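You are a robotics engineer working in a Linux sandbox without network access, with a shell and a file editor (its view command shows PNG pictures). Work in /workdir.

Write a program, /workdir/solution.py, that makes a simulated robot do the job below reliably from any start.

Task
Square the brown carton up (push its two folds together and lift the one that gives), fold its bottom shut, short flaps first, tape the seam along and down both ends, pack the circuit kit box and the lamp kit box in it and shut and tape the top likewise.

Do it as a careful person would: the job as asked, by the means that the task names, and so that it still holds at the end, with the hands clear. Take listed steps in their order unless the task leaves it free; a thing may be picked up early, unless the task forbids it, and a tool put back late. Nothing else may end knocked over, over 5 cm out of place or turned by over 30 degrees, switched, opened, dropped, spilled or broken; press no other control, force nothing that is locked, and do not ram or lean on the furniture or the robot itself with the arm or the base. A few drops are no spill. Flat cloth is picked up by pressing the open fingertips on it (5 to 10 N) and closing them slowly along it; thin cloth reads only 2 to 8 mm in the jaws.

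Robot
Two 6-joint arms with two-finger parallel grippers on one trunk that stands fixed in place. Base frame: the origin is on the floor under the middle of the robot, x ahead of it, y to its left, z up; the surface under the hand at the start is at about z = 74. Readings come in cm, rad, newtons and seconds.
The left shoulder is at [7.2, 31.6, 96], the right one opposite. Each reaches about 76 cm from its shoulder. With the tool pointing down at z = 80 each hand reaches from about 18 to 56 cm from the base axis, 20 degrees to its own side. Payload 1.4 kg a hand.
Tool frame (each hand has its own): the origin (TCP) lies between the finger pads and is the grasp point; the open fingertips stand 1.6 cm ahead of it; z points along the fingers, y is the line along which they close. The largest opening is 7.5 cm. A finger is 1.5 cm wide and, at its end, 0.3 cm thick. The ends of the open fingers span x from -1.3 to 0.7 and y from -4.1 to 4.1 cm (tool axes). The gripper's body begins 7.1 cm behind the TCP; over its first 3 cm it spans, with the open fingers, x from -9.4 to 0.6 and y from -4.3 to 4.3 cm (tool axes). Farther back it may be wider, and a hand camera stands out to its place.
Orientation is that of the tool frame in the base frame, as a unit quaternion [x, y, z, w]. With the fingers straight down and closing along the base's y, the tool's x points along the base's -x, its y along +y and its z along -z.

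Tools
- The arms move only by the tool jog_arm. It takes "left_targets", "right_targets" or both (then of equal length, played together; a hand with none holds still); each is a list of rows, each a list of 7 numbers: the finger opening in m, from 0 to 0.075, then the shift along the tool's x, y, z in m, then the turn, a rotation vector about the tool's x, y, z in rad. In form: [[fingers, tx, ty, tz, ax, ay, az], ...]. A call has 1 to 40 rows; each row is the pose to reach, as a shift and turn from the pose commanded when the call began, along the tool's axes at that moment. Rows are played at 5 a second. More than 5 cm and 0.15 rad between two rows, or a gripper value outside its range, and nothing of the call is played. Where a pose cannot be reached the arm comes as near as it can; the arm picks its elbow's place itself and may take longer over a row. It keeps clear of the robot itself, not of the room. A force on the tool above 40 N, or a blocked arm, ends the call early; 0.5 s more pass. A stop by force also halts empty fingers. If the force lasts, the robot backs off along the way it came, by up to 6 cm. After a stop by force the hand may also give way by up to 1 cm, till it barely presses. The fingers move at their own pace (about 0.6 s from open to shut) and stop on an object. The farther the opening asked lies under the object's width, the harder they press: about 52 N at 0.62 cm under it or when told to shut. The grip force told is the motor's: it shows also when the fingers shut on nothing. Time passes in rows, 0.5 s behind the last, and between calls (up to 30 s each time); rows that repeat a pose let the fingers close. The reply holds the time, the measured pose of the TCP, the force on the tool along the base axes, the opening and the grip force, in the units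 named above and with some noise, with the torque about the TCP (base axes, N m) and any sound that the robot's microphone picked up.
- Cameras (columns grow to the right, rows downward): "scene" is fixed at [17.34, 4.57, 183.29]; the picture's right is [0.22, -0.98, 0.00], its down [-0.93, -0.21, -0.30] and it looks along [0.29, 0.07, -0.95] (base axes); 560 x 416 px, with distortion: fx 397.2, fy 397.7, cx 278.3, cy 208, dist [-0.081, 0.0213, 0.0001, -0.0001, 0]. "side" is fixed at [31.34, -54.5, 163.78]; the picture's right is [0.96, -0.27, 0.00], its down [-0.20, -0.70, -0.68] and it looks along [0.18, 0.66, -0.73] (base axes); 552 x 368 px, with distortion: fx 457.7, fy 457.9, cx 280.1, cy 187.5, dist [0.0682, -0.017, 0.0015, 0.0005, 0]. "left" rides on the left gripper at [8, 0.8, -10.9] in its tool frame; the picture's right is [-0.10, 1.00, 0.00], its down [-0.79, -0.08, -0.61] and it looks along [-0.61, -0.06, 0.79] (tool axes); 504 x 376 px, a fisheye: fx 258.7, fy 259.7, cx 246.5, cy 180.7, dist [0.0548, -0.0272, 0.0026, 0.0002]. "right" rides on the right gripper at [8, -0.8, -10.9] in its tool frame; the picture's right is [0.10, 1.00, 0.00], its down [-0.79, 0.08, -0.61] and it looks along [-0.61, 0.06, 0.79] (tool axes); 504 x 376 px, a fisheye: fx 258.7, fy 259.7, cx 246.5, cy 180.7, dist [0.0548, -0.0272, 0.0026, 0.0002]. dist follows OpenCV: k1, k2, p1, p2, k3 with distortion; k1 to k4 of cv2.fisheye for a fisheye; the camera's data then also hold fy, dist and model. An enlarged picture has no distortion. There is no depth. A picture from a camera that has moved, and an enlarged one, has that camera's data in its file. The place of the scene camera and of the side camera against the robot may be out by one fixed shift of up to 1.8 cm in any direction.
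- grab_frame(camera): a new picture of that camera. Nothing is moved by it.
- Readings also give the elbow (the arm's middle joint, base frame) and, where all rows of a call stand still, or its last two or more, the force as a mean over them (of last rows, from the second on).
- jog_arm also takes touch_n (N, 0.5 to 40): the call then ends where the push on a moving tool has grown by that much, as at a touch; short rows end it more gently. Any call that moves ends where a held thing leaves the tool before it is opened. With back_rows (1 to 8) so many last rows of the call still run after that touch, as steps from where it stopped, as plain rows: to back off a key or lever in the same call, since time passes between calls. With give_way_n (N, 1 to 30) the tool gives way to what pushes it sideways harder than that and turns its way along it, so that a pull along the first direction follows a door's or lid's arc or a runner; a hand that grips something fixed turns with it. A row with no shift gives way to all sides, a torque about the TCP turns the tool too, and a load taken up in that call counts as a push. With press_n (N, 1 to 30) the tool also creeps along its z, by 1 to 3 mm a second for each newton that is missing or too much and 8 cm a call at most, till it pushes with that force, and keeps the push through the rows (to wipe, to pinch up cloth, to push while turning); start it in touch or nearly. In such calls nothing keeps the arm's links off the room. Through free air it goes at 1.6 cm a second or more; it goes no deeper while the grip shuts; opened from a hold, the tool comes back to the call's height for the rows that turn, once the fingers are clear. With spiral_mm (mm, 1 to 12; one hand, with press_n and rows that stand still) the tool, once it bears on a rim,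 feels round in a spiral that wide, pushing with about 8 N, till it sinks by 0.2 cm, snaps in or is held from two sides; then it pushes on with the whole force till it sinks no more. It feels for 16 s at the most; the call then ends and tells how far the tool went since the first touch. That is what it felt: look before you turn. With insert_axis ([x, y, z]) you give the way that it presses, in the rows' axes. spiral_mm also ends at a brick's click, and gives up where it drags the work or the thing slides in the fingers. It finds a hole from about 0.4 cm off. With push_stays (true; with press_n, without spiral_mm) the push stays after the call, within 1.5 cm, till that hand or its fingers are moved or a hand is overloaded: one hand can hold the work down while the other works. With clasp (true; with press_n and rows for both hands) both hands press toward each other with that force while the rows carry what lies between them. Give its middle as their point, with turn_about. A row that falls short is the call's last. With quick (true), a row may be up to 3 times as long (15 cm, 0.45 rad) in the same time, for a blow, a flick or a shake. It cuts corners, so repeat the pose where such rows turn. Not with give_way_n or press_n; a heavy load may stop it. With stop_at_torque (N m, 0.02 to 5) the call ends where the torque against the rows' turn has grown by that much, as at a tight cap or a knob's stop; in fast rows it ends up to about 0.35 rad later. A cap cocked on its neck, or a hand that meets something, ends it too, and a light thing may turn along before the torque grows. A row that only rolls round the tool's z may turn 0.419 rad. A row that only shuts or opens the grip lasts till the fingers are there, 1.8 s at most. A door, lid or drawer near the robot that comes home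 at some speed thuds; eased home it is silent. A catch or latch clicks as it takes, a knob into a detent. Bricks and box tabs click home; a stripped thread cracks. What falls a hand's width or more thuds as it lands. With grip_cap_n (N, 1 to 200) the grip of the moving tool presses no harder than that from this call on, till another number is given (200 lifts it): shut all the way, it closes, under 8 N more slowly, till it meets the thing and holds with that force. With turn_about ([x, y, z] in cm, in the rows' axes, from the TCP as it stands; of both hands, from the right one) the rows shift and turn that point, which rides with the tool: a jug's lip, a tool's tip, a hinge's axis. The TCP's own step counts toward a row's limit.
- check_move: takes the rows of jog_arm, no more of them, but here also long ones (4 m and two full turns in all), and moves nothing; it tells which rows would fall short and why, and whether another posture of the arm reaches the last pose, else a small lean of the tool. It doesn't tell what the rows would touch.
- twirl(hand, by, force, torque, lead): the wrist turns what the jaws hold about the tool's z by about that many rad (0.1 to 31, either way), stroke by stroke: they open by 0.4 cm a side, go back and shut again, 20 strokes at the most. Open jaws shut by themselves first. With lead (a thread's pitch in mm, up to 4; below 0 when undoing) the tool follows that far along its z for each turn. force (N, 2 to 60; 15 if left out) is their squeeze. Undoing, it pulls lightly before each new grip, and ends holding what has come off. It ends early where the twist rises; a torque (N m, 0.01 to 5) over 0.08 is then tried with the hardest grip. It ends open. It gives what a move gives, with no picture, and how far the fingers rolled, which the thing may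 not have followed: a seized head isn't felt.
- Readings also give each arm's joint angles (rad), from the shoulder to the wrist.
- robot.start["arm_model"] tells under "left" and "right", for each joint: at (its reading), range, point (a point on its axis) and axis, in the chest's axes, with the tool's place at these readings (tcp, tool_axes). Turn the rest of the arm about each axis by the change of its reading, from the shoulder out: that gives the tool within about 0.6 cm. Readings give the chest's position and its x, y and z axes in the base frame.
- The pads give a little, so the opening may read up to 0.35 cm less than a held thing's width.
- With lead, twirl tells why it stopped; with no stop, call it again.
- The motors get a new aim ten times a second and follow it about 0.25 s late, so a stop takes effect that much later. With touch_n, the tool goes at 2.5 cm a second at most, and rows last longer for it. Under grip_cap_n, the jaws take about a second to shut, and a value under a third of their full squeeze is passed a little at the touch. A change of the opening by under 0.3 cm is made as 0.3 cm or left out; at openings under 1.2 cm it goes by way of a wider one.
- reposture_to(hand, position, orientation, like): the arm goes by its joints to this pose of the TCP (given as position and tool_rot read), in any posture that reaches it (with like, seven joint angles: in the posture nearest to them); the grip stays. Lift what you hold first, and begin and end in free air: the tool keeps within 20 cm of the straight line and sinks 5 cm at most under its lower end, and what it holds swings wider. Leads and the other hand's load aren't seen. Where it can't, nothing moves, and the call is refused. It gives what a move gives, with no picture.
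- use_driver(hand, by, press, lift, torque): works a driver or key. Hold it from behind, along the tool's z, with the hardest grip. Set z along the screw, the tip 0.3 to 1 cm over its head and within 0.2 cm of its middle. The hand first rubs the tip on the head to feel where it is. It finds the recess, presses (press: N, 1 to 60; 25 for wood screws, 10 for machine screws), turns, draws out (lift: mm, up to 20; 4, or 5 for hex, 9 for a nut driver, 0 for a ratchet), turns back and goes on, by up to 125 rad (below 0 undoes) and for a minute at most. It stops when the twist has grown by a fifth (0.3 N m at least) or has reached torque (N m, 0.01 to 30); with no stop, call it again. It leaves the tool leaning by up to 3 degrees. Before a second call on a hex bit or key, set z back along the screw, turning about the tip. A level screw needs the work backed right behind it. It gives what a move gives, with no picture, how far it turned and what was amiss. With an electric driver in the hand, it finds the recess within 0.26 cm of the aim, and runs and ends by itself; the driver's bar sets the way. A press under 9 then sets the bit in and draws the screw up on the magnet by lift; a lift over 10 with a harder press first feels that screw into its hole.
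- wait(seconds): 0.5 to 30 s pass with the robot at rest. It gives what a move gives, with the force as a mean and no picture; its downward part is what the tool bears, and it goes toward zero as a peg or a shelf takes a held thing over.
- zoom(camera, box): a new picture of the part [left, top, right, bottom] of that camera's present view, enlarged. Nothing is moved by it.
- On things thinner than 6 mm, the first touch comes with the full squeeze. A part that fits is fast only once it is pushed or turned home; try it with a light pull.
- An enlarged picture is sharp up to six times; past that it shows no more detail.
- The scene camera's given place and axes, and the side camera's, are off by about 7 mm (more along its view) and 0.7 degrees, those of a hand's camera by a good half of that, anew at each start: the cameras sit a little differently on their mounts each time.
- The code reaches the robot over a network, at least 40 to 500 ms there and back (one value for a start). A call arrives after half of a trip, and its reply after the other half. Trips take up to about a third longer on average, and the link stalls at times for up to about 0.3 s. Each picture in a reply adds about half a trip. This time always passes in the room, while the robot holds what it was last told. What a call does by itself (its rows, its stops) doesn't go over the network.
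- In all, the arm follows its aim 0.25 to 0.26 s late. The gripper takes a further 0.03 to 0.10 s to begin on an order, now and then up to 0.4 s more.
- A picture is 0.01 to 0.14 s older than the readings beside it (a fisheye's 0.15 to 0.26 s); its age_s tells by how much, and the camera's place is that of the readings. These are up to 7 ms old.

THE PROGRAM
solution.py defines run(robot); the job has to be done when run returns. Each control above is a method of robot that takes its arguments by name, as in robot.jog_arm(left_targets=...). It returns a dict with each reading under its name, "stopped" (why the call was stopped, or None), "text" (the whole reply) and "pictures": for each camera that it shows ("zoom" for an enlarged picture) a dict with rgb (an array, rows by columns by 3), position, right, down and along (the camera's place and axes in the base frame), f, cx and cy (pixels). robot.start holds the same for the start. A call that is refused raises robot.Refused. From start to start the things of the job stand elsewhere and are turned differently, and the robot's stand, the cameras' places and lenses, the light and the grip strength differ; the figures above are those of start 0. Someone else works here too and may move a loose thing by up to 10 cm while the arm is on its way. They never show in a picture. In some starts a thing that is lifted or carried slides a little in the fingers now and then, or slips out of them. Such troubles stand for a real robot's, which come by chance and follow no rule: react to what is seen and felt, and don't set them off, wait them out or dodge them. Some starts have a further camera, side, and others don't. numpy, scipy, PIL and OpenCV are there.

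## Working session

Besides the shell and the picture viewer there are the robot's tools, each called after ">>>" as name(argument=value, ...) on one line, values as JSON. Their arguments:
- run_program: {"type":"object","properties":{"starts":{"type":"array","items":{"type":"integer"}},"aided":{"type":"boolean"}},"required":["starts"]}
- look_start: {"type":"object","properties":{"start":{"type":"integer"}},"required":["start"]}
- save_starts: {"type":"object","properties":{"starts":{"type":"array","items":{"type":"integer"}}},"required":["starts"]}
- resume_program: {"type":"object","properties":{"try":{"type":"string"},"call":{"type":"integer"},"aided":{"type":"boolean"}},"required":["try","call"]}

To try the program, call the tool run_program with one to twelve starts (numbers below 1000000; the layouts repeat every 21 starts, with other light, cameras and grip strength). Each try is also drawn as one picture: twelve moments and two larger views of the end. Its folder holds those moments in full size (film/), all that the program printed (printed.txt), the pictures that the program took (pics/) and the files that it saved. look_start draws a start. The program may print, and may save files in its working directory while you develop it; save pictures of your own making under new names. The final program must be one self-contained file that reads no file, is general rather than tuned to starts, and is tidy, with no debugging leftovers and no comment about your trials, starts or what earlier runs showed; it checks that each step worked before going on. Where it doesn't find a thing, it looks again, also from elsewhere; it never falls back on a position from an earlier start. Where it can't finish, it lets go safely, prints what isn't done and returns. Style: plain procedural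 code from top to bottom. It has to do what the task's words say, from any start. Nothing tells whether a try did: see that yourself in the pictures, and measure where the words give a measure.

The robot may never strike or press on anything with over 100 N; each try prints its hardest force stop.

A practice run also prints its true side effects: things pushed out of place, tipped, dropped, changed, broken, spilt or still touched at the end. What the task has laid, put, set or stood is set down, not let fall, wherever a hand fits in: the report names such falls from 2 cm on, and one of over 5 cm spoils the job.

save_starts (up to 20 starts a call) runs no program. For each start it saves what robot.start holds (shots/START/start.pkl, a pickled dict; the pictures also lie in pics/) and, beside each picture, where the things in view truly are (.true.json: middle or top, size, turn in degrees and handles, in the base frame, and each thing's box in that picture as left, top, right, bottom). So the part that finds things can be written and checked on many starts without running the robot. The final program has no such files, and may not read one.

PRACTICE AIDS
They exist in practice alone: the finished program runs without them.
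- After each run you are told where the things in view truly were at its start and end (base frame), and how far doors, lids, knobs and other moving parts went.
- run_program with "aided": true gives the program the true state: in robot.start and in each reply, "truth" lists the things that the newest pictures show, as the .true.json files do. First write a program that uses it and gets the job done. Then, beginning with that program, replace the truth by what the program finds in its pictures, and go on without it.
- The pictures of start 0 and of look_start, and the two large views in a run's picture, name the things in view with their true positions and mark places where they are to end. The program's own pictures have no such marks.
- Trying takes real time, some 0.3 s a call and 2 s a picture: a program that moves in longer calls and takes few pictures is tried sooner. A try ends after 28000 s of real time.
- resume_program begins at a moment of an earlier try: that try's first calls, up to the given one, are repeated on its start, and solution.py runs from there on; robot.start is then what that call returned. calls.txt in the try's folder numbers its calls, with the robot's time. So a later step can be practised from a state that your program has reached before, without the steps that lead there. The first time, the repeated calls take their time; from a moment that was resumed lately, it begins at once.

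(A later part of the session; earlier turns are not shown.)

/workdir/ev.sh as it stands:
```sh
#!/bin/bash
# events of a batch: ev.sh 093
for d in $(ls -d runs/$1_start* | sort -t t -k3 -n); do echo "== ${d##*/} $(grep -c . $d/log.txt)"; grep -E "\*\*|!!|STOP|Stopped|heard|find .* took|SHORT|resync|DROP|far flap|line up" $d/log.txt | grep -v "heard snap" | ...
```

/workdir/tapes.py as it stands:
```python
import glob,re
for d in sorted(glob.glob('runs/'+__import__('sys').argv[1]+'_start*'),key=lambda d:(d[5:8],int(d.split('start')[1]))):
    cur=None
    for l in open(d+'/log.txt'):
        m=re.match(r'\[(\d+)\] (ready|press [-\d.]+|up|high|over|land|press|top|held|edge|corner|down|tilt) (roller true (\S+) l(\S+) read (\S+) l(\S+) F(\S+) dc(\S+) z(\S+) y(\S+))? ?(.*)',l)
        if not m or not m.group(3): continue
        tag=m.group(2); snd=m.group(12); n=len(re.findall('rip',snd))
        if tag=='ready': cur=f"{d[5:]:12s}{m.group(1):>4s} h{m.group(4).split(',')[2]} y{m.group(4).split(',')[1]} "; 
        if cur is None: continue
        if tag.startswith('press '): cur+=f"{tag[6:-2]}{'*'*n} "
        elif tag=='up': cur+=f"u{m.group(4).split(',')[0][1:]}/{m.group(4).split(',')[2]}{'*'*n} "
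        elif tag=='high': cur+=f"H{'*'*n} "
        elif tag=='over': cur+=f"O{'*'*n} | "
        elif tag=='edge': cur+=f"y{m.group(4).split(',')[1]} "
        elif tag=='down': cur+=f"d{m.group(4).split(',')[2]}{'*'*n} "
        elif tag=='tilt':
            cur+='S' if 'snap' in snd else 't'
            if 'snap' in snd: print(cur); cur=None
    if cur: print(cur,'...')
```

>>> run_program(starts=[42,43,44,45,46,47,48,49,50,51,52,53], aided=true)

```text
start 42: the program ran to its end; ended at 1410 s after 681 calls; force stops 0; side effects: none; picture: runs/103_start42/film.png
truly, at the start (base frame, cm): brown carton middle [44.5, 9.4, 74.2], turned -85.0 degrees; circuit kit box middle [64.4, 25.8, 77.2], turned -12.0 degrees; brown carton inside top [40.0, 9.0, 81.8], turned -85.0 degrees; lamp kit box middle [55.4, 38.9, 77.2], turned -149.0 degrees; brown carton back bottom flap middle [37.0, -6.3, 75.1], turned to 0.0 degrees (shut 90.0, open 0.0); brown carton right bottom flap middle [37.8, -9.8, 74.4], turned to -0.0 degrees (shut 90.0, open 0.0); brown carton front bottom flap middle [35.6, 8.6, 74.2], turned to 0.0 degrees (shut 90.0, open 0.0); brown carton back wall middle [45.9, -5.5, 75.1], turned to 178.0 degrees (shut 90.0, open 0.0); brown carton left bottom flap middle [35.7, 12.1, 74.8], turned to 0.0 degrees (shut 90.0, open 0.0); brown carton right wall middle [46.2, -9.0, 74.4], turned to 2.0 degrees (shut 90.0, open 0.0); brown carton left wall middle [44.1, 12.9, 74.8], turned to 2.0 degrees (shut 90.0, open 0.0); brown carton back top flap middle [54.7, -4.6, 75.1], turned to 0.0 degrees (shut 90.0, open 0.0); brown carton right top flap middle [54.7, -8.2, 74.4], turned to -0.0 degrees (shut 90.0, open 0.0); brown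 carton front top flap middle [53.3, 10.3, 74.2], turned to 0.0 degrees (shut 90.0, open 0.0); brown carton left top flap middle [52.6, 13.7, 74.8], turned to 0.0 degrees (shut 90.0, open 0.0); red tape gun middle [54.0, -28.0, 76.9], turned 21.0 degrees
truly, at the end (base frame, cm): brown carton middle [42.3, -2.9, 79.2], turned 15.0 degrees; circuit kit box middle [42.9, -8.8, 78.0], turned -162.0 degrees; brown carton inside top [44.3, -10.3, 74.8], turned 15.0 degrees; lamp kit box middle [43.8, -15.7, 78.0], turned 15.0 degrees; brown carton left top flap middle [37.2, -12.2, 83.9], turned to 90.0 degrees (shut 90.0, open 0.0); brown carton left wall middle [33.5, -13.2, 79.2], turned to 89.7 degrees (shut 90.0, open 0.0); brown carton back wall middle [46.3, -17.7, 79.2], turned to 90.3 degrees (shut 90.0, open 0.0); brown carton back top flap middle [45.3, -14.0, 84.3], turned to 90.1 degrees (shut 90.0, open 0.0); red tape gun middle [55.1, -28.7, 76.9], turned 20.0 degrees; brown carton left bottom flap middle [37.2, -12.2, 74.5], turned to 89.7 degrees (shut 90.0, open 0.0)
truly, parts that move: brown carton back bottom flap turns from 90 (shut) to 0 (open) degrees: 0 at the start, -1.7 to 90.3 on the way, 90 at the end; brown carton right bottom flap turns from 90 (shut) to 0 (open) degrees: -0 at the start, -0.1 to 125.6 on the way, 89.7 at the end; brown carton front bottom flap turns from 90 (shut) to 0 (open) degrees: 0 at the start, 0 to 90.3 on the way, 90 at the end; brown carton back wall turns from 90 (shut) to 0 (open) degrees: 178 at the start, 45 to 178 on the way, 90.3 at the end; brown carton left bottom flap turns from 90 (shut) to 0 (open) degrees: 0 at the start, 0 to 124.9 on the way, 89.7 at the end; brown carton right wall turns from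 90 (shut) to 0 (open) degrees: 2 at the start, 2 to 135.1 on the way, 89.7 at the end; brown carton left wall turns from 90 (shut) to 0 (open) degrees: 2 at the start, 2 to 135.1 on the way, 89.7 at the end; brown carton back top flap turns from 90 (shut) to 0 (open) degrees: 0 at the start, -0.5 to 90.3 on the way, 90.1 at the end

start 43: the program ran to its end; ended at 1200 s after 548 calls; force stops 1, the hardest at 59 N; side effects: none; picture: runs/103_start43/film.png
truly, at the start (base frame, cm): brown carton middle [49.8, -10.2, 74.2], turned -59.0 degrees; circuit kit box middle [51.1, 13.4, 77.2], turned 169.0 degrees; brown carton inside top [45.9, -12.5, 81.8], turned -59.0 degrees; lamp kit box middle [48.2, 24.9, 77.2], turned 20.0 degrees; brown carton left bottom flap middle [40.7, -11.6, 74.8], turned to 0.0 degrees (shut 90.0, open 0.0); brown carton front bottom flap middle [42.2, -14.8, 74.2], turned to 0.0 degrees (shut 90.0, open 0.0); brown carton left wall middle [47.9, -7.2, 74.8], turned to 2.0 degrees (shut 90.0, open 0.0); brown carton back bottom flap middle [49.9, -27.6, 75.1], turned to 0.0 degrees (shut 90.0, open 0.0); brown carton left top flap middle [55.2, -2.8, 74.8], turned to 0.0 degrees (shut 90.0, open 0.0); brown carton right bottom flap middle [52.1, -30.4, 74.4], turned to -0.0 degrees (shut 90.0, open 0.0); brown carton front top flap middle [57.3, -5.6, 74.2], turned to 0.0 degrees (shut 90.0, open 0.0); brown carton back wall middle [57.5, -23.0, 75.1], turned to 178.0 degrees (shut 90.0, open 0.0); brown carton back top flap middle [65.1, -18.4, 75.1], turned to 0.0 degrees (shut 90.0, open 0.0)
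truly, at the end (base frame, cm): brown carton middle [38.7, -3.0, 79.2], turned 14.0 degrees; circuit kit box middle [41.2, -15.4, 78.0], turned 14.0 degrees; brown carton inside top [40.6, -10.4, 74.8], turned 14.0 degrees; brown carton left top flap middle [33.6, -12.1, 83.9], turned to 90.0 degrees (shut 90.0, open 0.0); brown carton left wall middle [30.0, -13.2, 79.2], turned to 88.3 degrees (shut 90.0, open 0.0); brown carton back wall middle [42.9, -17.7, 79.2], turned to 91.7 degrees (shut 90.0, open 0.0); brown carton back top flap middle [42.0, -14.0, 84.3], turned to 90.0 degrees (shut 90.0, open 0.0); red tape gun middle [59.4, -46.5, 76.9], turned 10.0 degrees; brown carton left bottom flap middle [33.6, -12.1, 74.5], turned to 89.7 degrees (shut 90.0, open 0.0)
truly, parts that move: brown carton left bottom flap turns from 90 (shut) to 0 (open) degrees: 0 at the start, 0 to 122.9 on the way, 89.7 at the end; brown carton front bottom flap turns from 90 (shut) to 0 (open) degrees: 0 at the start, -1.6 to 90.3 on the way, 90 at the end; brown carton left wall turns from 90 (shut) to 0 (open) degrees: 2 at the start, 2 to 135 on the way, 88.3 at the end; brown carton back bottom flap turns from 90 (shut) to 0 (open) degrees: 0 at the start, -1.7 to 90.3 on the way, 90 at the end; brown carton left top flap turns from 90 (shut) to 0 (open) degrees: 0 at the start, 0 to 99.6 on the way, 90 at the end; brown carton right bottom flap turns from 90 (shut) to 0 (open) degrees: -0 at the start, -0 to 117.1 on the way, 89.7 at the end; brown carton front top flap turns from 90 (shut) to 0 (open) degrees: 0 at the start, -2.7 to 90.3 on the way, 90.3 at the end; brown carton back wall turns from 90 (shut) to 0 (open) degrees: 178 at the start, 45 to 178 on the way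, 91.7 at the end

start 44: the program ran to its end; ended at 1115 s after 422 calls; force stops 0; side effects: none; picture: runs/103_start44/film.png
truly, at the start (base frame, cm): brown carton middle [48.0, 4.8, 74.2], turned -104.0 degrees; circuit kit box middle [49.1, 32.4, 77.2], turned 18.0 degrees; brown carton inside top [43.6, 5.9, 81.8], turned -104.0 degrees; lamp kit box middle [45.8, 46.6, 77.2], turned -130.0 degrees; red tape gun middle [54.0, -29.7, 76.9], turned 16.0 degrees; brown carton right bottom flap middle [35.2, -11.1, 74.4], turned to -0.0 degrees (shut 90.0, open 0.0); brown carton right wall middle [43.5, -13.2, 74.4], turned to 2.0 degrees (shut 90.0, open 0.0); brown carton back bottom flap middle [35.7, -7.6, 75.1], turned to 0.0 degrees (shut 90.0, open 0.0); brown carton back wall middle [44.3, -9.8, 75.1], turned to 178.0 degrees (shut 90.0, open 0.0); brown carton back top flap middle [52.9, -11.9, 75.1], turned to 0.0 degrees (shut 90.0, open 0.0); scrap tray middle [56.5, -63.0, 75.5], turned -90.0 degrees
truly, at the end (base frame, cm): brown carton middle [43.1, -4.8, 79.2], turned 9.0 degrees; circuit kit box middle [44.3, -17.6, 78.0], turned -171.0 degrees; lamp kit box middle [43.4, -10.2, 78.0], turned 14.0 degrees; brown carton left top flap middle [37.1, -13.5, 83.9], turned to 90.0 degrees (shut 90.0, open 0.0); brown carton left wall middle [33.4, -14.2, 79.2], turned to 89.1 degrees (shut 90.0, open 0.0); brown carton back wall middle [45.8, -20.0, 79.2], turned to 90.9 degrees (shut 90.0, open 0.0); brown carton back top flap middle [45.2, -16.2, 84.3], turned to 89.9 degrees (shut 90.0, open 0.0); scrap tray middle [56.5, -63.0, 75.5], turned -90.0 degrees; brown carton left bottom flap middle [37.1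, -13.5, 74.5], turned to 89.7 degrees (shut 90.0, open 0.0); red tape gun middle [54.1, -29.6, 76.9], turned 16.0 degrees
truly, parts that move: brown carton right bottom flap turns from 90 (shut) to 0 (open) degrees: -0 at the start, -0 to 122.1 on the way, 89.7 at the end; brown carton right wall turns from 90 (shut) to 0 (open) degrees: 2 at the start, 2 to 135.1 on the way, 89.1 at the end; brown carton back bottom flap turns from 90 (shut) to 0 (open) degrees: 0 at the start, -1.9 to 90.3 on the way, 90 at the end; brown carton back wall turns from 90 (shut) to 0 (open) degrees: 178 at the start, 45 to 178 on the way, 90.9 at the end; brown carton back top flap turns from 90 (shut) to 0 (open) degrees: 0 at the start, -1.1 to 90.3 on the way, 89.9 at the end; brown carton front bottom flap turns from 90 (shut) to 0 (open) degrees: 0 at the start, 0 to 90.3 on the way, 90 at the end; brown carton left bottom flap turns from 90 (shut) to 0 (open) degrees: 0 at the start, 0 to 124.2 on the way, 89.7 at the end; brown carton left wall turns from 90 (shut) to 0 (open) degrees: 2 at the start, 2 to 135.1 on the way, 89.1 at the end

start 45: the program ran to its end; ended at 1010 s after 462 calls; force stops 0; side effects: none; picture: runs/103_start45/film.png
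truly, at the start (base frame, cm): brown carton middle [47.0, 9.5, 74.2], turned -90.0 degrees; circuit kit box middle [49.5, 28.0, 77.2], turned 2.0 degrees; brown carton inside top [42.5, 9.5, 81.8], turned -90.0 degrees; lamp kit box middle [50.0, 35.8, 77.2], turned 173.0 degrees; brown carton back bottom flap middle [38.1, -5.5, 75.1], turned to 0.0 degrees (shut 90.0, open 0.0); brown carton front bottom flap middle [38.1, 9.5, 74.2], turned to 0.0 degrees (shut 90.0, open 0.0); brown carton left bottom flap middle [38.5, 13.0, 74.8], turned to 0.0 degrees (shut 90.0, open 0.0); brown carton back wall middle [47.0, -5.5, 75.1], turned to 178.0 degrees (shut 90.0, open 0.0); brown carton left wall middle [47.0, 13.0, 74.8], turned to 2.0 degrees (shut 90.0, open 0.0); brown carton back top flap middle [55.9, -5.5, 75.1], turned to 0.0 degrees (shut 90.0, open 0.0); brown carton front top flap middle [55.9, 9.5, 74.2], turned to 0.0 degrees (shut 90.0, open 0.0); brown carton left top flap middle [55.5, 13.0, 74.8], turned to 0.0 degrees (shut 90.0, open 0.0); red tape gun middle [50.4, -29.6, 76.9], turned 10.0 degrees
truly, at the end (base frame, cm): brown carton middle [37.6, -2.6, 79.2], turned 20.0 degrees; circuit kit box middle [41.2, -15.0, 78.0], turned -160.0 degrees; lamp kit box middle [38.9, -7.8, 78.0], turned 23.0 degrees; brown carton left top flap middle [33.4, -12.3, 83.9], turned to 90.0 degrees (shut 90.0, open 0.0); brown carton left wall middle [29.9, -13.7, 79.2], turned to 89.0 degrees (shut 90.0, open 0.0); red tape gun middle [50.6, -29.6, 76.9], turned 10.0 degrees; brown carton back wall middle [43.2, -17.0, 79.2], turned to 91.0 degrees (shut 90.0, open 0.0); brown carton back top flap middle [41.8, -13.4, 84.3], turned to 89.9 degrees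 (shut 90.0, open 0.0); scrap tray middle [56.5, -63.0, 75.5], turned -90.0 degrees; brown carton left bottom flap middle [33.4, -12.3, 74.5], turned to 89.7 degrees (shut 90.0, open 0.0)
truly, parts that move: brown carton back bottom flap turns from 90 (shut) to 0 (open) degrees: 0 at the start, -2 to 90.3 on the way, 90 at the end; brown carton front bottom flap turns from 90 (shut) to 0 (open) degrees: 0 at the start, 0 to 90.3 on the way, 90 at the end; brown carton left bottom flap turns from 90 (shut) to 0 (open) degrees: 0 at the start, 0 to 123.3 on the way, 89.7 at the end; brown carton back wall turns from 90 (shut) to 0 (open) degrees: 178 at the start, 45 to 178 on the way, 91 at the end; brown carton left wall turns from 90 (shut) to 0 (open) degrees: 2 at the start, 2 to 135.1 on the way, 89 at the end; brown carton back top flap turns from 90 (shut) to 0 (open) degrees: 0 at the start, -0.7 to 90.3 on the way, 89.9 at the end; brown carton front top flap turns from 90 (shut) to 0 (open) degrees: 0 at the start, -2.2 to 90.3 on the way, 90.3 at the end; brown carton left top flap turns from 90 (shut) to 0 (open) degrees: 0 at the start, 0 to 102.7 on the way, 90 at the end

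start 46: the program ran to its end; ended at 1083 s after 510 calls; force stops 0; side effects: none; picture: runs/103_start46/film.png
truly, at the start (base frame, cm): circuit kit box middle [52.8, 20.5, 77.2], turned -151.0 degrees; brown carton inside top [46.8, 0.9, 81.8], turned -116.0 degrees; lamp kit box middle [56.5, 34.1, 77.2], turned 31.0 degrees; red tape gun middle [49.3, -39.7, 76.9], turned 13.0 degrees; brown carton right wall middle [42.6, -17.7, 74.4], turned to 2.0 degrees (shut 90.0, open 0.0); brown carton right bottom flap middle [35.0, -14.0, 74.4], turned to -0.0 degrees (shut 90.0, open 0.0); brown carton back wall middle [44.2, -14.6, 75.1], turned to 178.0 degrees (shut 90.0, open 0.0); brown carton back bottom flap middle [36.2, -10.6, 75.1], turned to 0.0 degrees (shut 90.0, open 0.0); brown carton back top flap middle [52.1, -18.5, 75.1], turned to 0.0 degrees (shut 90.0, open 0.0)
truly, at the end (base frame, cm): brown carton middle [38.7, -2.6, 79.2], turned 14.0 degrees; circuit kit box middle [40.6, -15.3, 78.0], turned 14.0 degrees; brown carton inside top [40.6, -10.1, 74.8], turned 14.0 degrees; lamp kit box middle [39.5, -7.9, 78.0], turned -161.0 degrees; red tape gun middle [50.2, -40.0, 76.9], turned 14.0 degrees; brown carton left top flap middle [33.7, -11.7, 83.9], turned to 90.0 degrees (shut 90.0, open 0.0); brown carton left wall middle [30.0, -12.8, 79.2], turned to 88.0 degrees (shut 90.0, open 0.0); brown carton back wall middle [43.0, -17.4, 79.2], turned to 92.0 degrees (shut 90.0, open 0.0); brown carton back top flap middle [42.0, -13.7, 84.3], turned to 90.1 degrees (shut 90.0, open 0.0); brown carton left bottom flap middle [33.7, -11.7, 74.5], turned to 89.7 degrees (shut 90.0, open 0.0)
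truly, parts that move: brown carton right wall turns from 90 (shut) to 0 (open) degrees: 2 at the start, 2 to 135.1 on the way, 88 at the end; brown carton right bottom flap turns from 90 (shut) to 0 (open) degrees: -0 at the start, -0 to 121.5 on the way, 89.7 at the end; brown carton back wall turns from 90 (shut) to 0 (open) degrees: 178 at the start, 45 to 178 on the way, 92 at the end; brown carton back bottom flap turns from 90 (shut) to 0 (open) degrees: 0 at the start, -1.7 to 90.3 on the way, 90 at the end; brown carton back top flap turns from 90 (shut) to 0 (open) degrees: 0 at the start, -0.9 to 90.3 on the way, 90.1 at the end; brown carton front bottom flap turns from 90 (shut) to 0 (open) degrees: 0 at the start, -1.7 to 90.3 on the way, 90 at the end; brown carton left bottom flap turns from 90 (shut) to 0 (open) degrees: 0 at the start, 0 to 123.6 on the way, 89.7 at the end; brown carton left wall turns from 90 (shut) to 0 (open) degrees: 2 at the start, 2 to 135.1 on the way, 88 at the end

start 47: the program ran to its end; ended at 1139 s after 470 calls; force stops 1, the hardest at 40 N; side effects: none; picture: runs/103_start47/film.png
truly, at the start (base frame, cm): circuit kit box middle [50.2, 19.4, 77.2], turned 28.0 degrees; brown carton inside top [44.3, 0.8, 81.8], turned -100.0 degrees; lamp kit box middle [59.8, 35.2, 77.2], turned 144.0 degrees; brown carton right bottom flap middle [37.0, -16.7, 74.4], turned to -0.0 degrees (shut 90.0, open 0.0); red tape gun middle [54.3, -36.6, 76.9], turned 35.0 degrees; brown carton back bottom flap middle [37.2, -13.1, 75.1], turned to 0.0 degrees (shut 90.0, open 0.0); brown carton back wall middle [46.0, -14.7, 75.1], turned to 178.0 degrees (shut 90.0, open 0.0); brown carton back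 top flap middle [54.7, -16.3, 75.1], turned to 0.0 degrees (shut 90.0, open 0.0)
truly, at the end (base frame, cm): brown carton middle [42.7, -4.4, 79.2], turned 14.0 degrees; circuit kit box middle [44.5, -17.1, 78.0], turned -166.0 degrees; brown carton inside top [44.6, -11.9, 74.8], turned 14.0 degrees; lamp kit box middle [44.1, -9.7, 78.0], turned 18.0 degrees; brown carton left top flap middle [37.6, -13.6, 83.9], turned to 90.0 degrees (shut 90.0, open 0.0); brown carton left wall middle [33.9, -14.6, 79.2], turned to 89.0 degrees (shut 90.0, open 0.0); red tape gun middle [54.5, -36.9, 76.9], turned 35.0 degrees; brown carton back wall middle [46.7, -19.3, 79.2], turned to 91.0 degrees (shut 90.0, open 0.0); brown carton back top flap middle [45.8, -15.6, 84.3], turned to 90.1 degrees (shut 90.0, open 0.0); brown carton left bottom flap middle [37.6, -13.6, 74.5], turned to 89.7 degrees (shut 90.0, open 0.0); brown carton back bottom flap middle [45.8, -15.6, 74.2], turned to 90.0 degrees (shut 90.0, open 0.0)
truly, parts that move: brown carton right bottom flap turns from 90 (shut) to 0 (open) degrees: -0 at the start, -0 to 123 on the way, 89.7 at the end; brown carton back bottom flap turns from 90 (shut) to 0 (open) degrees: 0 at the start, -1.8 to 90.3 on the way, 90 at the end; brown carton back wall turns from 90 (shut) to 0 (open) degrees: 178 at the start, 45 to 178 on the way, 91 at the end; brown carton back top flap turns from 90 (shut) to 0 (open) degrees: 0 at the start, -0.6 to 90.3 on the way, 90.1 at the end; brown carton front bottom flap turns from 90 (shut) to 0 (open) degrees: 0 at the start, -1.9 to 90.3 on the way, 90 at the end; brown carton left bottom flap turns from 90 (shut) to 0 (open) degrees: 0 at the start, 0 to 123.6 on the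 way, 89.7 at the end; brown carton left wall turns from 90 (shut) to 0 (open) degrees: 2 at the start, 2 to 135 on the way, 89 at the end; brown carton front top flap turns from 90 (shut) to 0 (open) degrees: 0 at the start, -1.8 to 90.3 on the way, 90.3 at the end

start 48: the program ran to its end; ended at 1056 s after 442 calls; force stops 0; side effects: none; picture: runs/103_start48/film.png
truly, at the start (base frame, cm): circuit kit box middle [57.8, 31.5, 77.2], turned -2.0 degrees; brown carton inside top [47.5, 14.5, 81.8], turned -90.0 degrees; lamp kit box middle [50.6, 43.7, 77.2], turned -52.0 degrees; brown carton back bottom flap middle [43.1, -0.5, 75.1], turned to 0.0 degrees (shut 90.0, open 0.0); brown carton right bottom flap middle [43.5, -4.0, 74.4], turned to -0.0 degrees (shut 90.0, open 0.0); brown carton front bottom flap middle [43.1, 14.5, 74.2], turned to 0.0 degrees (shut 90.0, open 0.0); brown carton left bottom flap middle [43.5, 18.0, 74.8], turned to 0.0 degrees (shut 90.0, open 0.0); brown carton back wall middle [52.0, -0.5, 75.1], turned to 178.0 degrees (shut 90.0, open 0.0); brown carton left wall middle [52.0, 18.0, 74.8], turned to 2.0 degrees (shut 90.0, open 0.0); brown carton back top flap middle [60.9, -0.5, 75.1], turned to 0.0 degrees (shut 90.0, open 0.0); brown carton front top flap middle [60.9, 14.5, 74.2], turned to 0.0 degrees (shut 90.0, open 0.0); brown carton left top flap middle [60.5, 18.0, 74.8], turned to 0.0 degrees (shut 90.0, open 0.0); red tape gun middle [55.4, -24.6, 76.9], turned 10.0 degrees
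truly, at the end (base frame, cm): brown carton middle [42.5, -2.9, 79.2], turned 10.0 degrees; circuit kit box middle [42.6, -8.5, 78.0], turned -167.0 degrees; brown carton inside top [43.8, -10.5, 74.8], turned 10.0 degrees; lamp kit box middle [43.2, -15.8, 78.0], turned -170.0 degrees; brown carton left top flap middle [36.6, -11.7, 83.9], turned to 90.0 degrees (shut 90.0, open 0.0); brown carton back wall middle [45.2, -18.1, 79.2], turned to 90.3 degrees (shut 90.0, open 0.0); brown carton left wall middle [32.8, -12.4, 79.2], turned to 89.7 degrees (shut 90.0, open 0.0); brown carton back top flap middle [44.5, -14.3, 84.3], turned to 89.9 degrees (shut 90.0, open 0.0)
truly, parts that move: brown carton back bottom flap turns from 90 (shut) to 0 (open) degrees: 0 at the start, -1.7 to 90.3 on the way, 90 at the end; brown carton right bottom flap turns from 90 (shut) to 0 (open) degrees: -0 at the start, -0 to 121.6 on the way, 89.7 at the end; brown carton front bottom flap turns from 90 (shut) to 0 (open) degrees: 0 at the start, 0 to 90.3 on the way, 90 at the end; brown carton left bottom flap turns from 90 (shut) to 0 (open) degrees: 0 at the start, 0 to 124.5 on the way, 89.7 at the end; brown carton back wall turns from 90 (shut) to 0 (open) degrees: 178 at the start, 45 to 178 on the way, 90.3 at the end; brown carton left wall turns from 90 (shut) to 0 (open) degrees: 2 at the start, 2 to 135.1 on the way, 89.7 at the end; brown carton back top flap turns from 90 (shut) to 0 (open) degrees: 0 at the start, -1.2 to 90.3 on the way, 89.9 at the end; brown carton front top flap turns from 90 (shut) to 0 (open) degrees: 0 at the start, -1.6 to 90.3 on the way, 90.3 at the end

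start 49: the program ran to its end; ended at 1091 s after 464 calls; force stops 0; side effects: none; picture: runs/103_start49/film.png
truly, at the start (base frame, cm): brown carton middle [52.0, 4.5, 74.2], turned -90.0 degrees; circuit kit box middle [60.1, 20.4, 77.2], turned -3.0 degrees; brown carton inside top [47.5, 4.5, 81.8], turned -90.0 degrees; lamp kit box middle [52.5, 42.1, 77.2], turned 51.0 degrees; red tape gun middle [55.4, -34.6, 76.9], turned 10.0 degrees; brown carton right bottom flap middle [43.5, -14.0, 74.4], turned to -0.0 degrees (shut 90.0, open 0.0); brown carton back bottom flap middle [43.1, -10.5, 75.1], turned to 0.0 degrees (shut 90.0, open 0.0); brown carton back wall middle [52.0, -10.5, 75.1], turned to 178.0 degrees (shut 90.0, open 0.0)
truly, at the end (base frame, cm): brown carton middle [42.8, -6.4, 79.2], turned 10.0 degrees; circuit kit box middle [43.3, -11.7, 78.0], turned -166.0 degrees; brown carton inside top [44.1, -13.9, 74.8], turned 10.0 degrees; lamp kit box middle [44.8, -19.0, 78.0], turned -170.0 degrees; brown carton left top flap middle [36.9, -15.3, 83.9], turned to 90.0 degrees (shut 90.0, open 0.0); brown carton left wall middle [33.1, -15.9, 79.2], turned to 89.9 degrees (shut 90.0, open 0.0); brown carton back wall middle [45.5, -21.5, 79.2], turned to 90.1 degrees (shut 90.0, open 0.0); brown carton back top flap middle [44.8, -17.8, 84.3], turned to 90.1 degrees (shut 90.0, open 0.0); red tape gun middle [55.9, -34.5, 76.9], turned 10.0 degrees; brown carton left bottom flap middle [36.9, -15.3, 74.5], turned to 89.7 degrees (shut 90.0, open 0.0); brown carton back bottom flap middle [44.8, -17.8, 74.2], turned to 90.0 degrees (shut 90.0, open 0.0); brown carton front top flap middle [43.5, -10.1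, 84.3], turned to 90.3 degrees (shut 90.0, open 0.0)
truly, parts that move: brown carton right bottom flap turns from 90 (shut) to 0 (open) degrees: -0 at the start, -0 to 122.4 on the way, 89.7 at the end; brown carton back bottom flap turns from 90 (shut) to 0 (open) degrees: 0 at the start, -2.1 to 90.3 on the way, 90 at the end; brown carton back wall turns from 90 (shut) to 0 (open) degrees: 178 at the start, 45 to 178 on the way, 90.1 at the end; brown carton front bottom flap turns from 90 (shut) to 0 (open) degrees: 0 at the start, 0 to 90.3 on the way, 90 at the end; brown carton left bottom flap turns from 90 (shut) to 0 (open) degrees: 0 at the start, 0 to 127.2 on the way, 89.7 at the end; brown carton back top flap turns from 90 (shut) to 0 (open) degrees: 0 at the start, -0.6 to 90.3 on the way, 90.1 at the end; brown carton left wall turns from 90 (shut) to 0 (open) degrees: 2 at the start, 2 to 135.1 on the way, 89.9 at the end; brown carton right wall turns from 90 (shut) to 0 (open) degrees: 2 at the start, 2 to 135 on the way, 89.9 at the end

start 50: the program ran to its end; ended at 1022 s after 482 calls; force stops 0; side effects: carton front top is still touched; picture: runs/103_start50/film.png
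truly, at the start (base frame, cm): brown carton middle [47.9, 15.3, 74.2], turned -24.0 degrees; circuit kit box middle [43.7, 34.5, 77.2], turned -5.0 degrees; brown carton inside top [46.1, 11.2, 81.8], turned -24.0 degrees; lamp kit box middle [50.2, 45.1, 77.2], turned -23.0 degrees; red tape gun middle [53.6, -20.3, 76.9], turned -6.0 degrees; scrap tray middle [56.5, -58.0, 75.5], turned -90.0 degrees
truly, at the end (base frame, cm): brown carton middle [38.4, -1.0, 79.2], turned 21.0 degrees; circuit kit box middle [39.5, -6.5, 78.0], turned -159.0 degrees; brown carton inside top [41.1, -8.2, 74.8], turned 21.0 degrees; lamp kit box middle [41.7, -13.4, 78.0], turned -159.0 degrees; brown carton left top flap middle [34.3, -10.8, 83.9], turned to 90.0 degrees (shut 90.0, open 0.0); brown carton front top flap middle [39.8, -4.6, 84.3], turned to 90.3 degrees (shut 90.0, open 0.0); brown carton back top flap middle [42.9, -12.5, 86.6], turned to 53.2 degrees (shut 90.0, open 0.0); brown carton left wall middle [30.8, -12.2, 79.2], turned to 89.4 degrees (shut 90.0, open 0.0); brown carton back wall middle [44.0, -15.3, 79.2], turned to 90.6 degrees (shut 90.0, open 0.0); brown carton left bottom flap middle [34.3, -10.8, 74.5], turned to 89.7 degrees (shut 90.0, open 0.0); brown carton right top flap middle [48.1, -5.6, 83.9], turned to 90.0 degrees (shut 90.0, open 0.0); brown carton front bottom flap middle [39.8, -4.6, 74.2], turned to 90.0 degrees (shut 90.0, open 0.0); brown carton back bottom flap middle [42.6, -11.8, 74.2], turned to 90.0 degrees (shut 90.0, open 0.0); brown carton right bottom flap middle [48.1, -5.6, 74.5], turned to 89.7 degrees (shut 90.0, open 0.0); brown carton right wall middle [51.7, -4.2, 79.2], turned to 89.4 degrees (shut 90.0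, open 0.0); red tape gun middle [54.1, -20.2, 76.9], turned -6.0 degrees
truly, parts that move: brown carton left top flap turns from 90 (shut) to 0 (open) degrees: 0 at the start, 0 to 103.9 on the way, 90 at the end; brown carton left wall turns from 90 (shut) to 0 (open) degrees: 2 at the start, 2 to 135.1 on the way, 89.4 at the end; brown carton left bottom flap turns from 90 (shut) to 0 (open) degrees: 0 at the start, 0 to 126.9 on the way, 89.7 at the end; brown carton front top flap turns from 90 (shut) to 0 (open) degrees: 0 at the start, -2.2 to 90.3 on the way, 90.3 at the end; brown carton front bottom flap turns from 90 (shut) to 0 (open) degrees: 0 at the start, 0 to 90.3 on the way, 90 at the end; brown carton back bottom flap turns from 90 (shut) to 0 (open) degrees: 0 at the start, -1.7 to 90.3 on the way, 90 at the end; brown carton right bottom flap turns from 90 (shut) to 0 (open) degrees: -0 at the start, -0.1 to 123.2 on the way, 89.7 at the end; brown carton back wall turns from 90 (shut) to 0 (open) degrees: 178 at the start, 45 to 178 on the way, 90.6 at the end
Stopped: the tape gun could not be taken up. Not done: tape the top.

start 51: the program ran to its end; ended at 1018 s after 434 calls; force stops 0; side effects: none; picture: runs/103_start51/film.png
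truly, at the start (base frame, cm): brown carton middle [42.0, -0.5, 74.2], turned -90.0 degrees; circuit kit box middle [49.9, 18.2, 77.2], turned 165.0 degrees; brown carton inside top [37.5, -0.5, 81.8], turned -90.0 degrees; lamp kit box middle [42.0, 35.9, 77.2], turned -128.0 degrees; red tape gun middle [45.4, -39.6, 76.9], turned 10.0 degrees; brown carton right bottom flap middle [33.5, -19.0, 74.4], turned to -0.0 degrees (shut 90.0, open 0.0); brown carton back bottom flap middle [33.1, -15.5, 75.1], turned to 0.0 degrees (shut 90.0, open 0.0); brown carton back wall middle [42.0, -15.5, 75.1], turned to 178.0 degrees (shut 90.0, open 0.0); brown carton back top flap middle [50.9, -15.5, 75.1], turned to 0.0 degrees (shut 90.0, open 0.0)
truly, at the end (base frame, cm): brown carton middle [43.9, -6.7, 79.2], turned 7.0 degrees; circuit kit box middle [45.3, -19.4, 78.0], turned 7.0 degrees; brown carton inside top [44.9, -14.3, 74.8], turned 7.0 degrees; red tape gun middle [45.9, -39.8, 76.9], turned 10.0 degrees; brown carton left top flap middle [37.7, -15.2, 83.9], turned to 90.0 degrees (shut 90.0, open 0.0); brown carton back wall middle [46.1, -21.9, 79.2], turned to 91.2 degrees (shut 90.0, open 0.0); brown carton left wall middle [33.9, -15.7, 79.2], turned to 88.8 degrees (shut 90.0, open 0.0); brown carton back top flap middle [45.6, -18.2, 84.3], turned to 90.1 degrees (shut 90.0, open 0.0); brown carton left bottom flap middle [37.7, -15.2, 74.5], turned to 89.7 degrees (shut 90.0, open 0.0); brown carton back bottom flap middle [45.6, -18.2, 74.2], turned to 90.0 degrees (shut 90.0, open 0.0); scrap tray middle [51.5, -73.0, 75.5], turned -90.0 degrees; brown carton front top flap middle [44.4, -10.5, 84.3], turned to 90.3 degrees (shut 90.0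, open 0.0)
truly, parts that move: brown carton right bottom flap turns from 90 (shut) to 0 (open) degrees: -0 at the start, -0 to 121.9 on the way, 89.7 at the end; brown carton back bottom flap turns from 90 (shut) to 0 (open) degrees: 0 at the start, -1.7 to 90.3 on the way, 90 at the end; brown carton back wall turns from 90 (shut) to 0 (open) degrees: 178 at the start, 45 to 178 on the way, 91.2 at the end; brown carton back top flap turns from 90 (shut) to 0 (open) degrees: 0 at the start, -0.1 to 90.3 on the way, 90.1 at the end; brown carton front bottom flap turns from 90 (shut) to 0 (open) degrees: 0 at the start, 0 to 90.3 on the way, 90 at the end; brown carton left bottom flap turns from 90 (shut) to 0 (open) degrees: 0 at the start, 0 to 125.9 on the way, 89.7 at the end; brown carton left wall turns from 90 (shut) to 0 (open) degrees: 2 at the start, 2 to 135.1 on the way, 88.8 at the end; brown carton front top flap turns from 90 (shut) to 0 (open) degrees: 0 at the start, -2.8 to 90.3 on the way, 90.3 at the end

start 52: the program did not end by itself; ended at 50 s after 39 calls; force stops 0; side effects: none; picture: runs/103_start52/film.png
truly, at the start (base frame, cm): brown carton middle [49.7, 2.6, 74.2], turned -82.0 degrees; circuit kit box middle [64.0, 23.0, 77.2], turned 174.0 degrees; brown carton inside top [45.3, 2.0, 81.8], turned -82.0 degrees; lamp kit box middle [50.5, 36.1, 77.2], turned 179.0 degrees; brown carton left bottom flap middle [40.8, 4.9, 74.8], turned to 0.0 degrees (shut 90.0, open 0.0); brown carton left wall middle [49.2, 6.1, 74.8], turned to 2.0 degrees (shut 90.0, open 0.0); brown carton right bottom flap middle [43.9, -16.9, 74.4], turned to -0.0 degrees (shut 90.0, open 0.0); brown carton front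 bottom flap middle [40.9, 1.3, 74.2], turned to 0.0 degrees (shut 90.0, open 0.0); brown carton back bottom flap middle [43.0, -13.5, 75.1], turned to 0.0 degrees (shut 90.0, open 0.0); brown carton left top flap middle [57.6, 7.3, 74.8], turned to 0.0 degrees (shut 90.0, open 0.0); brown carton front top flap middle [58.5, 3.9, 74.2], turned to 0.0 degrees (shut 90.0, open 0.0); brown carton right wall middle [52.3, -15.7, 74.4], turned to 2.0 degrees (shut 90.0, open 0.0); brown carton back wall middle [51.8, -12.2, 75.1], turned to 178.0 degrees (shut 90.0, open 0.0); red tape gun middle [66.0, -37.6, 76.9], turned -3.0 degrees
truly, at the end (base frame, cm): brown carton middle [49.7, 2.6, 74.2], turned -82.0 degrees; circuit kit box middle [64.0, 23.0, 77.2], turned 174.0 degrees; brown carton inside top [45.3, 2.0, 81.8], turned -82.0 degrees; lamp kit box middle [50.5, 36.1, 77.2], turned 179.0 degrees; brown carton right bottom flap middle [43.9, -16.9, 74.4], turned to -0.0 degrees (shut 90.0, open 0.0)
truly, parts that move: brown carton left bottom flap turns from 90 (shut) to 0 (open) degrees: 0 at the start, 0 to 0 on the way, 0 at the end; brown carton left wall turns from 90 (shut) to 0 (open) degrees: 2 at the start, 2 to 2 on the way, 2 at the end; brown carton right bottom flap turns from 90 (shut) to 0 (open) degrees: -0 at the start, -0 to -0 on the way, -0 at the end; brown carton front bottom flap turns from 90 (shut) to 0 (open) degrees: 0 at the start, 0 to 0 on the way, 0 at the end; brown carton back bottom flap turns from 90 (shut) to 0 (open) degrees: 0 at the start, 0 to 0 on the way, 0 at the end; brown carton left top flap turns from 90 (shut) to 0 (open) degrees: 0 at the start, 0 to 0 on the way, 0 at the end; brown carton front top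 flap turns from 90 (shut) to 0 (open) degrees: 0 at the start, 0 to 0 on the way, 0 at the end; brown carton right wall turns from 90 (shut) to 0 (open) degrees: 2 at the start, 2 to 2 on the way, 2 at the end

start 53: the program did not end by itself; ended at 52 s after 39 calls; force stops 0; side effects: none; picture: runs/103_start53/film.png
truly, at the start (base frame, cm): circuit kit box middle [38.2, 38.4, 77.2], turned 106.0 degrees; brown carton inside top [48.4, 8.0, 81.8], turned -87.0 degrees; lamp kit box middle [48.8, 43.9, 77.2], turned 90.0 degrees; red tape gun middle [47.9, -25.8, 76.9], turned -13.0 degrees; brown carton right bottom flap middle [45.2, -10.6, 74.4], turned to -0.0 degrees (shut 90.0, open 0.0); brown carton back bottom flap middle [44.7, -7.1, 75.1], turned to 0.0 degrees (shut 90.0, open 0.0); scrap tray middle [51.5, -63.0, 75.5], turned -90.0 degrees; brown carton right wall middle [53.7, -10.2, 74.4], turned to 2.0 degrees (shut 90.0, open 0.0); brown carton back wall middle [53.6, -6.7, 75.1], turned to 178.0 degrees (shut 90.0, open 0.0)
truly, at the end (base frame, cm): brown carton middle [52.9, 8.3, 74.2], turned -87.0 degrees; circuit kit box middle [38.2, 38.4, 77.2], turned 106.0 degrees; brown carton inside top [48.4, 8.0, 81.8], turned -87.0 degrees; lamp kit box middle [48.8, 43.9, 77.2], turned 90.0 degrees; scrap tray middle [51.5, -63.0, 75.5], turned -90.0 degrees; red tape gun middle [47.9, -25.8, 76.9], turned -13.0 degrees; buzzer middle [51.5, -82.0, 89.2], turned -90.0 degrees
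truly, parts that move: brown carton right bottom flap turns from 90 (shut) to 0 (open) degrees: -0 at the start, -0 to -0 on the way, -0 at the end; brown carton back bottom flap turns from 90 (shut) to 0 (open) degrees: 0 at the start, 0 to 0 on the way, 0 at the end; brown carton right wall turns from 90 (shut) to 0 (open) degrees: 2 at the start, 2 to 2 on the way, 2 at the end; brown carton back wall turns from 90 (shut) to 0 (open) degrees: 178 at the start, 178 to 178 on the way, 178 at the end; brown carton left bottom flap turns from 90 (shut) to 0 (open) degrees: 0 at the start, 0 to 0 on the way, 0 at the end; brown carton front bottom flap turns from 90 (shut) to 0 (open) degrees: 0 at the start, 0 to 0 on the way, 0 at the end; brown carton left wall turns from 90 (shut) to 0 (open) degrees: 2 at the start, 2 to 2 on the way, 2 at the end; brown carton right top flap turns from 90 (shut) to 0 (open) degrees: -0 at the start, -0 to -0 on the way, -0 at the end
```

```bash
cd /workdir; for s in 52 53; do echo == $s; ls -la runs/103_start$s | head -12; tail -5 runs/103_start$s/printed.txt; tail -4 runs/103_start$s/log.txt | cut -c1-200; tail -2 runs/103_start$s/calls.txt; done; ls -ld --time-style=full-iso runs/103_start*/calls.txt | awk '{print $7,$9}'
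```

```text
== 52
total 1848
drwxr-xr-x   4 agent agent    4096 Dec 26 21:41 .
drwxr-xr-x 180 agent agent    4096 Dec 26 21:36 ..
-rw-r--r--   1 agent agent     688 Jan  1  1970 calls.txt
drwxr-xr-x   2 agent agent    4096 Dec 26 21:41 film
-rw-r--r--   1 agent agent 1106953 Jan  1  1970 film.png
-rw-r--r--   1 agent agent      25 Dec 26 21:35 log.txt
drwxr-xr-x   2 agent agent    4096 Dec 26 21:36 pics
-rw-r--r--   1 agent agent       0 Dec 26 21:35 printed.txt
-rw-r--r--   1 agent agent  100644 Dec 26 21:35 solution.py
-rw-r--r--   1 agent agent  654931 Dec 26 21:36 states.pkl
==== [0] find the things
38 49.9 s zoom
39 50.0 s zoom
== 53
total 1804
drwxr-xr-x   4 agent agent    4096 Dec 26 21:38 .
drwxr-xr-x 180 agent agent    4096 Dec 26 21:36 ..
-rw-r--r--   1 agent agent     689 Jan  1  1970 calls.txt
drwxr-xr-x   2 agent agent    4096 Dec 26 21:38 film
-rw-r--r--   1 agent agent 1067519 Jan  1  1970 film.png
-rw-r--r--   1 agent agent     105 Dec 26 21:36 log.txt
drwxr-xr-x   2 agent agent    4096 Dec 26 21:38 pics
-rw-r--r--   1 agent agent       0 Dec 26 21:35 printed.txt
-rw-r--r--   1 agent agent  100644 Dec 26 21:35 solution.py
-rw-r--r--   1 agent agent  651170 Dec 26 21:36 states.pkl
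==== [0] find the things
  locate ['purple'] 0.12,0.07,0.98 0.62
  locate ['purple'] 0.13,0.07,1.02 0.58
38 51.4 s zoom
39 51.6 s zoom
00:00:00.000000000 runs/103_start42/calls.txt
00:00:00.000000000 runs/103_start43/calls.txt
00:00:00.000000000 runs/103_start44/calls.txt
00:00:00.000000000 runs/103_start45/calls.txt
00:00:00.000000000 runs/103_start46/calls.txt
00:00:00.000000000 runs/103_start47/calls.txt
00:00:00.000000000 runs/103_start48/calls.txt
00:00:00.000000000 runs/103_start49/calls.txt
00:00:00.000000000 runs/103_start50/calls.txt
00:00:00.000000000 runs/103_start51/calls.txt
00:00:00.000000000 runs/103_start52/calls.txt
00:00:00.000000000 runs/103_start53/calls.txt
```

```bash
cd /workdir && N=14 W=170 ./ev.sh 103; python3 tapes.py 103 | cut -c1-200
```

```text
== 103_start42 373
[551] ** circuit kit box moved 1.4,0.2,0.0 tilt 0
== 103_start43 402
!! [105] right margin 1.0 clear 18.4 [  8.  43.  39.  87.  43. -71.]
[365] SHORT left 4 of 6 n: row 4 (row 4: the arm would meet the robot's body; short by 0.5 cm and 0.017 rad)
resync left -0.0,0.0,-1.1
resync right -0.1,0.1,0.1
!! [399] right margin 10.6 clear 0.3 [-18. -34. 152.  77.  69.  19.]
!! [408] right margin 11.9 clear -0.6 [-18. -34. 153.  76.  69.  19.]
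!! [409] right margin 13.8 clear -0.6 [-19. -29. 161.  65.  70.  16.]
[410] SHORT right 1 of 6 an: row 1 (row 1: the arm would meet the robot's body; short by 0.4 cm and 0.017 rad)
resync right -0.1,0.0,0.2
!! [412] right margin 13.8 clear -0.5 [-17. -30. 161.  61.  70.  21.]
[413] SHORT right 2 of 7 an: row 2 (row 2: the arm would meet the robot's body; short by 0.5 cm and 0.035 rad)
resync right -0.2,-0.0,0.4
!! [415] right margin 13.8 clear -0.5 [-17. -30. 161.  61.  70.  21.]
[416] SHORT right 2 of 8 an: row 2 (row 2: the arm would meet the robot's body; short by 0.4 cm and 0.052 rad)
== 103_start44 285
line up 44.3,-13.8,-173.4 margin 2 12
== 103_start45 341
!! [0] left margin 0.3 clear 6.8 [-9.  5. 87. 87.  0. -9.]
!! [103] left margin 46.4 clear -0.2 [ 46.  15. 109.  41. -39. -24.]
line up 40.1,-9.8,-159.9 margin -3 -5
!! [368] right margin 29.5 clear 0.2 [ -7.  28. 145. -50.  14.  -8.]
!! [369] right margin 29.7 clear 0.2 [ -7.  33. 145. -55.  14.  -8.]
[377] SHORT left 6 of 7 n: row 6 (row 6: the arm would meet the robot's body; short by 0.4 cm and 0.017 rad)
resync left 0.0,-0.0,-1.1
resync right -0.0,0.1,0.1
!! [417] right margin 2.4 clear -0.8 [-34. -47. 150.  85.  58.  16.]
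[418] SHORT right 8 of 9 an: row 8 (row 8: the arm would meet the robot's body; short by 0.6 cm and 0.0 rad)
resync right 0.0,0.2,0.5
!! resync refused
!! [420] right margin 4.6 clear -0.7 [-37. -45. 155.  83.  59.   8.]
[421] SHORT right 1 of 7 an: row 1 (row 1: the arm would meet the robot's body; short by 0.4 cm and 0.0 rad)
== 103_start46 350
[145] find tape gun took 6 calls 65.2,-41.3,14.3 -> 65.0,-41.0,14.0
!! [284] right margin 0.5 clear 4.6 [-18. -35. 138.  87.  76.  38.]
[431] find tape gun took 6 calls 65.1,-41.0,14.7 -> 66.7,-40.2,15.9
[445] SHORT left 4 of 6 n: row 4 (row 4: the arm would meet the robot's body; short by 1.2 cm and 0.052 rad)
resync left -0.2,0.2,-0.9
resync right -0.0,0.1,0.1
== 103_start47 316
[160] find tape gun took 6 calls 67.2,-32.7,36.6 -> 67.5,-33.0,35.8
[300] STOP stopped in row 10 (left hand): the force on the tool passed its limit at 40 N (the readings are from after the stop); the commanded pose is now the me
[300] SHORT left 10 of 32 n: row 10 (row 10: the arm can't take that pose from this posture; short by 1.0 cm and 0.0 rad)
resync left 0.0,0.0,0.0
[303] ** lamp kit box slid in hand -1.2,0.9,0.6 tilt 21
[305] ** lamp kit box slid in hand -1.2,0.2,-1.7 tilt 28
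[307] ** lamp kit box slid in hand -0.8,0.1,-1.6 tilt 31
[308] ** lamp kit box slid in hand 0.6,-0.2,1.5 tilt 38
[310] ** lamp kit box slid in hand 1.2,-0.9,-0.8 tilt 32
[315] ** lamp kit box moved -0.8,0.6,-3.6 tilt 0
[341] ** lamp kit box moved 1.1,0.1,0.0 tilt 0
[400] find tape gun took 6 calls 68.4,-33.3,35.8 -> 68.4,-33.4,35.8
== 103_start48 301
[45] ** circuit kit box moved 5.6,-2.3,0.0 tilt 0
[49] find circuit kit box took 3 calls 57.4,31.3,-1.6 -> 62.9,29.0,-3.0
[312] ** circuit kit box moved 1.0,0.2,0.0 tilt 0
!! [418] right margin 9.1 clear 0.2 [ -8. -20. 161.  44.  79.  33.]
!! [419] right margin 9.0 clear 0.3 [ -7. -20. 161.  41.  79.  37.]
== 103_start49 315
[44] ** lamp kit box moved 4.7,-7.9,0.0 tilt 0
[50] ** lamp kit box moved 0.5,1.0,0.0 tilt 0
[60] find lamp kit box took 3 calls 53.5,40.9,-130.1 -> 58.9,34.3,-133.9
[334] ** circuit kit box moved 1.0,0.3,0.0 tilt 0
== 103_start50 374
!! [357] hands 1.1
[358] SHORT right 12 of 13 an: row 12 (row 12: the arm would meet the other arm; short by 0.8 cm and 0.0 rad)
resync right -0.4,0.0,-2.3
!! [362] hands 0.9
[363] SHORT right 4 of 6 an: row 4 (row 4: the arm would meet the other arm; short by 0.9 cm and 0.0 rad)
resync right -0.1,-0.1,0.2
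!! resync refused
!! [365] hands 0.2
[366] SHORT right 1 of 11 an: row 1 (row 1: the arm would meet the other arm; short by 0.7 cm and 0.0 rad)
resync right -0.0,-0.1,0.3
!! resync refused
!! [368] hands 1.1
!! [372] hands 2.4
resync right -0.0,-0.0,0.2
== 103_start51 286
[157] find tape gun took 6 calls 59.6,-42.9,9.7 -> 59.6,-42.7,9.8
[299] ** lamp kit box moved 1.1,0.3,0.0 tilt 0
[358] find tape gun took 6 calls 59.6,-42.5,10.5 -> 60.5,-42.8,9.4
== 103_start52 1
== 103_start53 3
103_start42  385 h-4.1 y0.1 4 7 9* u12.4/-2.7* u12.6/-0.6* u11.4/1.0* H O | y0.2 -4* d-3.7 d-5.7* tS
103_start42  619 h-3.6 y-0.1 4 7* u12.6/-2.6 u12.6/-1.5* u11.6/0.5* H O | y0.3 -4 -7* d-3.4 d-4.9* tS
103_start43  167 h-4.0 y-0.6 4 7* u12.5/-2.4 u12.5/-1.1* u11.7/0.8* H O | y-0.3 -4* d-3.4 d-5.4* tS
103_start43  481 h-3.6 y-1.3 4 7* u12.5/-2.6 u12.7/-1.1* u7.6/0.9* H O | y-0.9 -4* d-3.0* d-3.7 tS
103_start44  150 h-3.6 y-0.2 4 7* u12.5/-2.4 u12.6/-1.3* u7.7/1.2* H O | y-0.5 -4 -7* d-3.0 d-4.4* tS
103_start44  361 h-3.4 y-0.1 4* u12.6/-3.1 u12.6/-1.6* u12.5/-0.1* H O | y-0.0 -4 -7 -9* d-3.2* d-4.7* tS
103_start45  181 h-4.2 y-0.7 4* u12.5/-3.4* u12.4/-2.2 u12.6/-0.9* H O | y-0.7 -4* d-3.4 d-5.3* tS
103_start45  380 h-3.7 y-0.7 4 7* u12.6/-2.7 u12.6/-1.5* u11.9/0.3* H O | y-0.5 -4 -7 -9 -11 -13* d-2.0 d-4.7** tS
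103_start46  160 h-3.5 y-1.6 4 7* u12.6/-2.4 u12.5/-0.8* u7.6/1.3* H O | y-1.7 -4 -7 -9 -11 -13 d-3.5 d-4.8 tS
103_start46  241 h-3.8 y-0.4 4 7 9* u12.5/-2.5 u12.6/-1.1* u8.5/1.2* H O | y-0.6 -4* d-4.0* d-5.2* tS
103_start46  448 h-3.7 y-1.5 4 7* u12.5/-2.5 u12.5/-1.4* u9.5/0.9* H O | y-0.7 -4 -7* d-3.5 d-4.7* tS
103_start47  175 h-3.9 y-0.1 4 7 9 11 13* u12.5/-2.8 u12.5/-1.8* u12.6/-0.6 H* O | y-0.1 -4 -7* d-4.1* d-5.7 tS
103_start47  414 h-3.7 y-0.7 4** u12.5/-3.2 u12.5/-2.0* u12.5/-0.5 H* O | y0.1 -4* d-3.4 d-5.5* S
103_start48  164 h-3.8 y-0.2 4 7* u12.6/-2.4 u12.6/-1.0* u7.4/1.2* H O | y-0.3 -4 -7* d-3.2 d-4.6* tS
103_start48  381 h-2.9 y-0.3 4* u12.6/-2.2* u12.6/-1.1 u7.0/1.0* H O | y-0.5 -4 -7* d-2.7* d-3.9 tS
103_start49  186 h-3.9 y0.1 4 7* u12.5/-2.8* u12.6/-1.6* u11.5/0.8* H O | y-0.4 -4* d-3.6 d-6.0* tS
103_start49  402 h-4.0 y0.2 4 7* u12.7/-3.1* u12.5/-1.9* u12.7/-0.5 H O | y-0.3 -4 -7* d-4.0 d-5.3* tS
103_start50  169 h-3.6 y-0.8 4 7* u12.5/-2.5 u12.6/-1.2* u7.4/1.3* H O | y-1.2 -4 -7* d-3.8 d-5.6* tS
103_start51  170 h-3.9 y0.3 4* u12.6/-3.1* u12.7/-1.8* u12.5/-0.7 H* O | y-0.4 -4 -7* d-3.9 d-5.4* tS
103_start51  372 h-3.5 y-0.4 4 7* u12.7/-2.5 u12.7/-1.4* u7.6/0.9* H O | y-0.2 -4 -7* d-3.1 d-5.0* tS
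```

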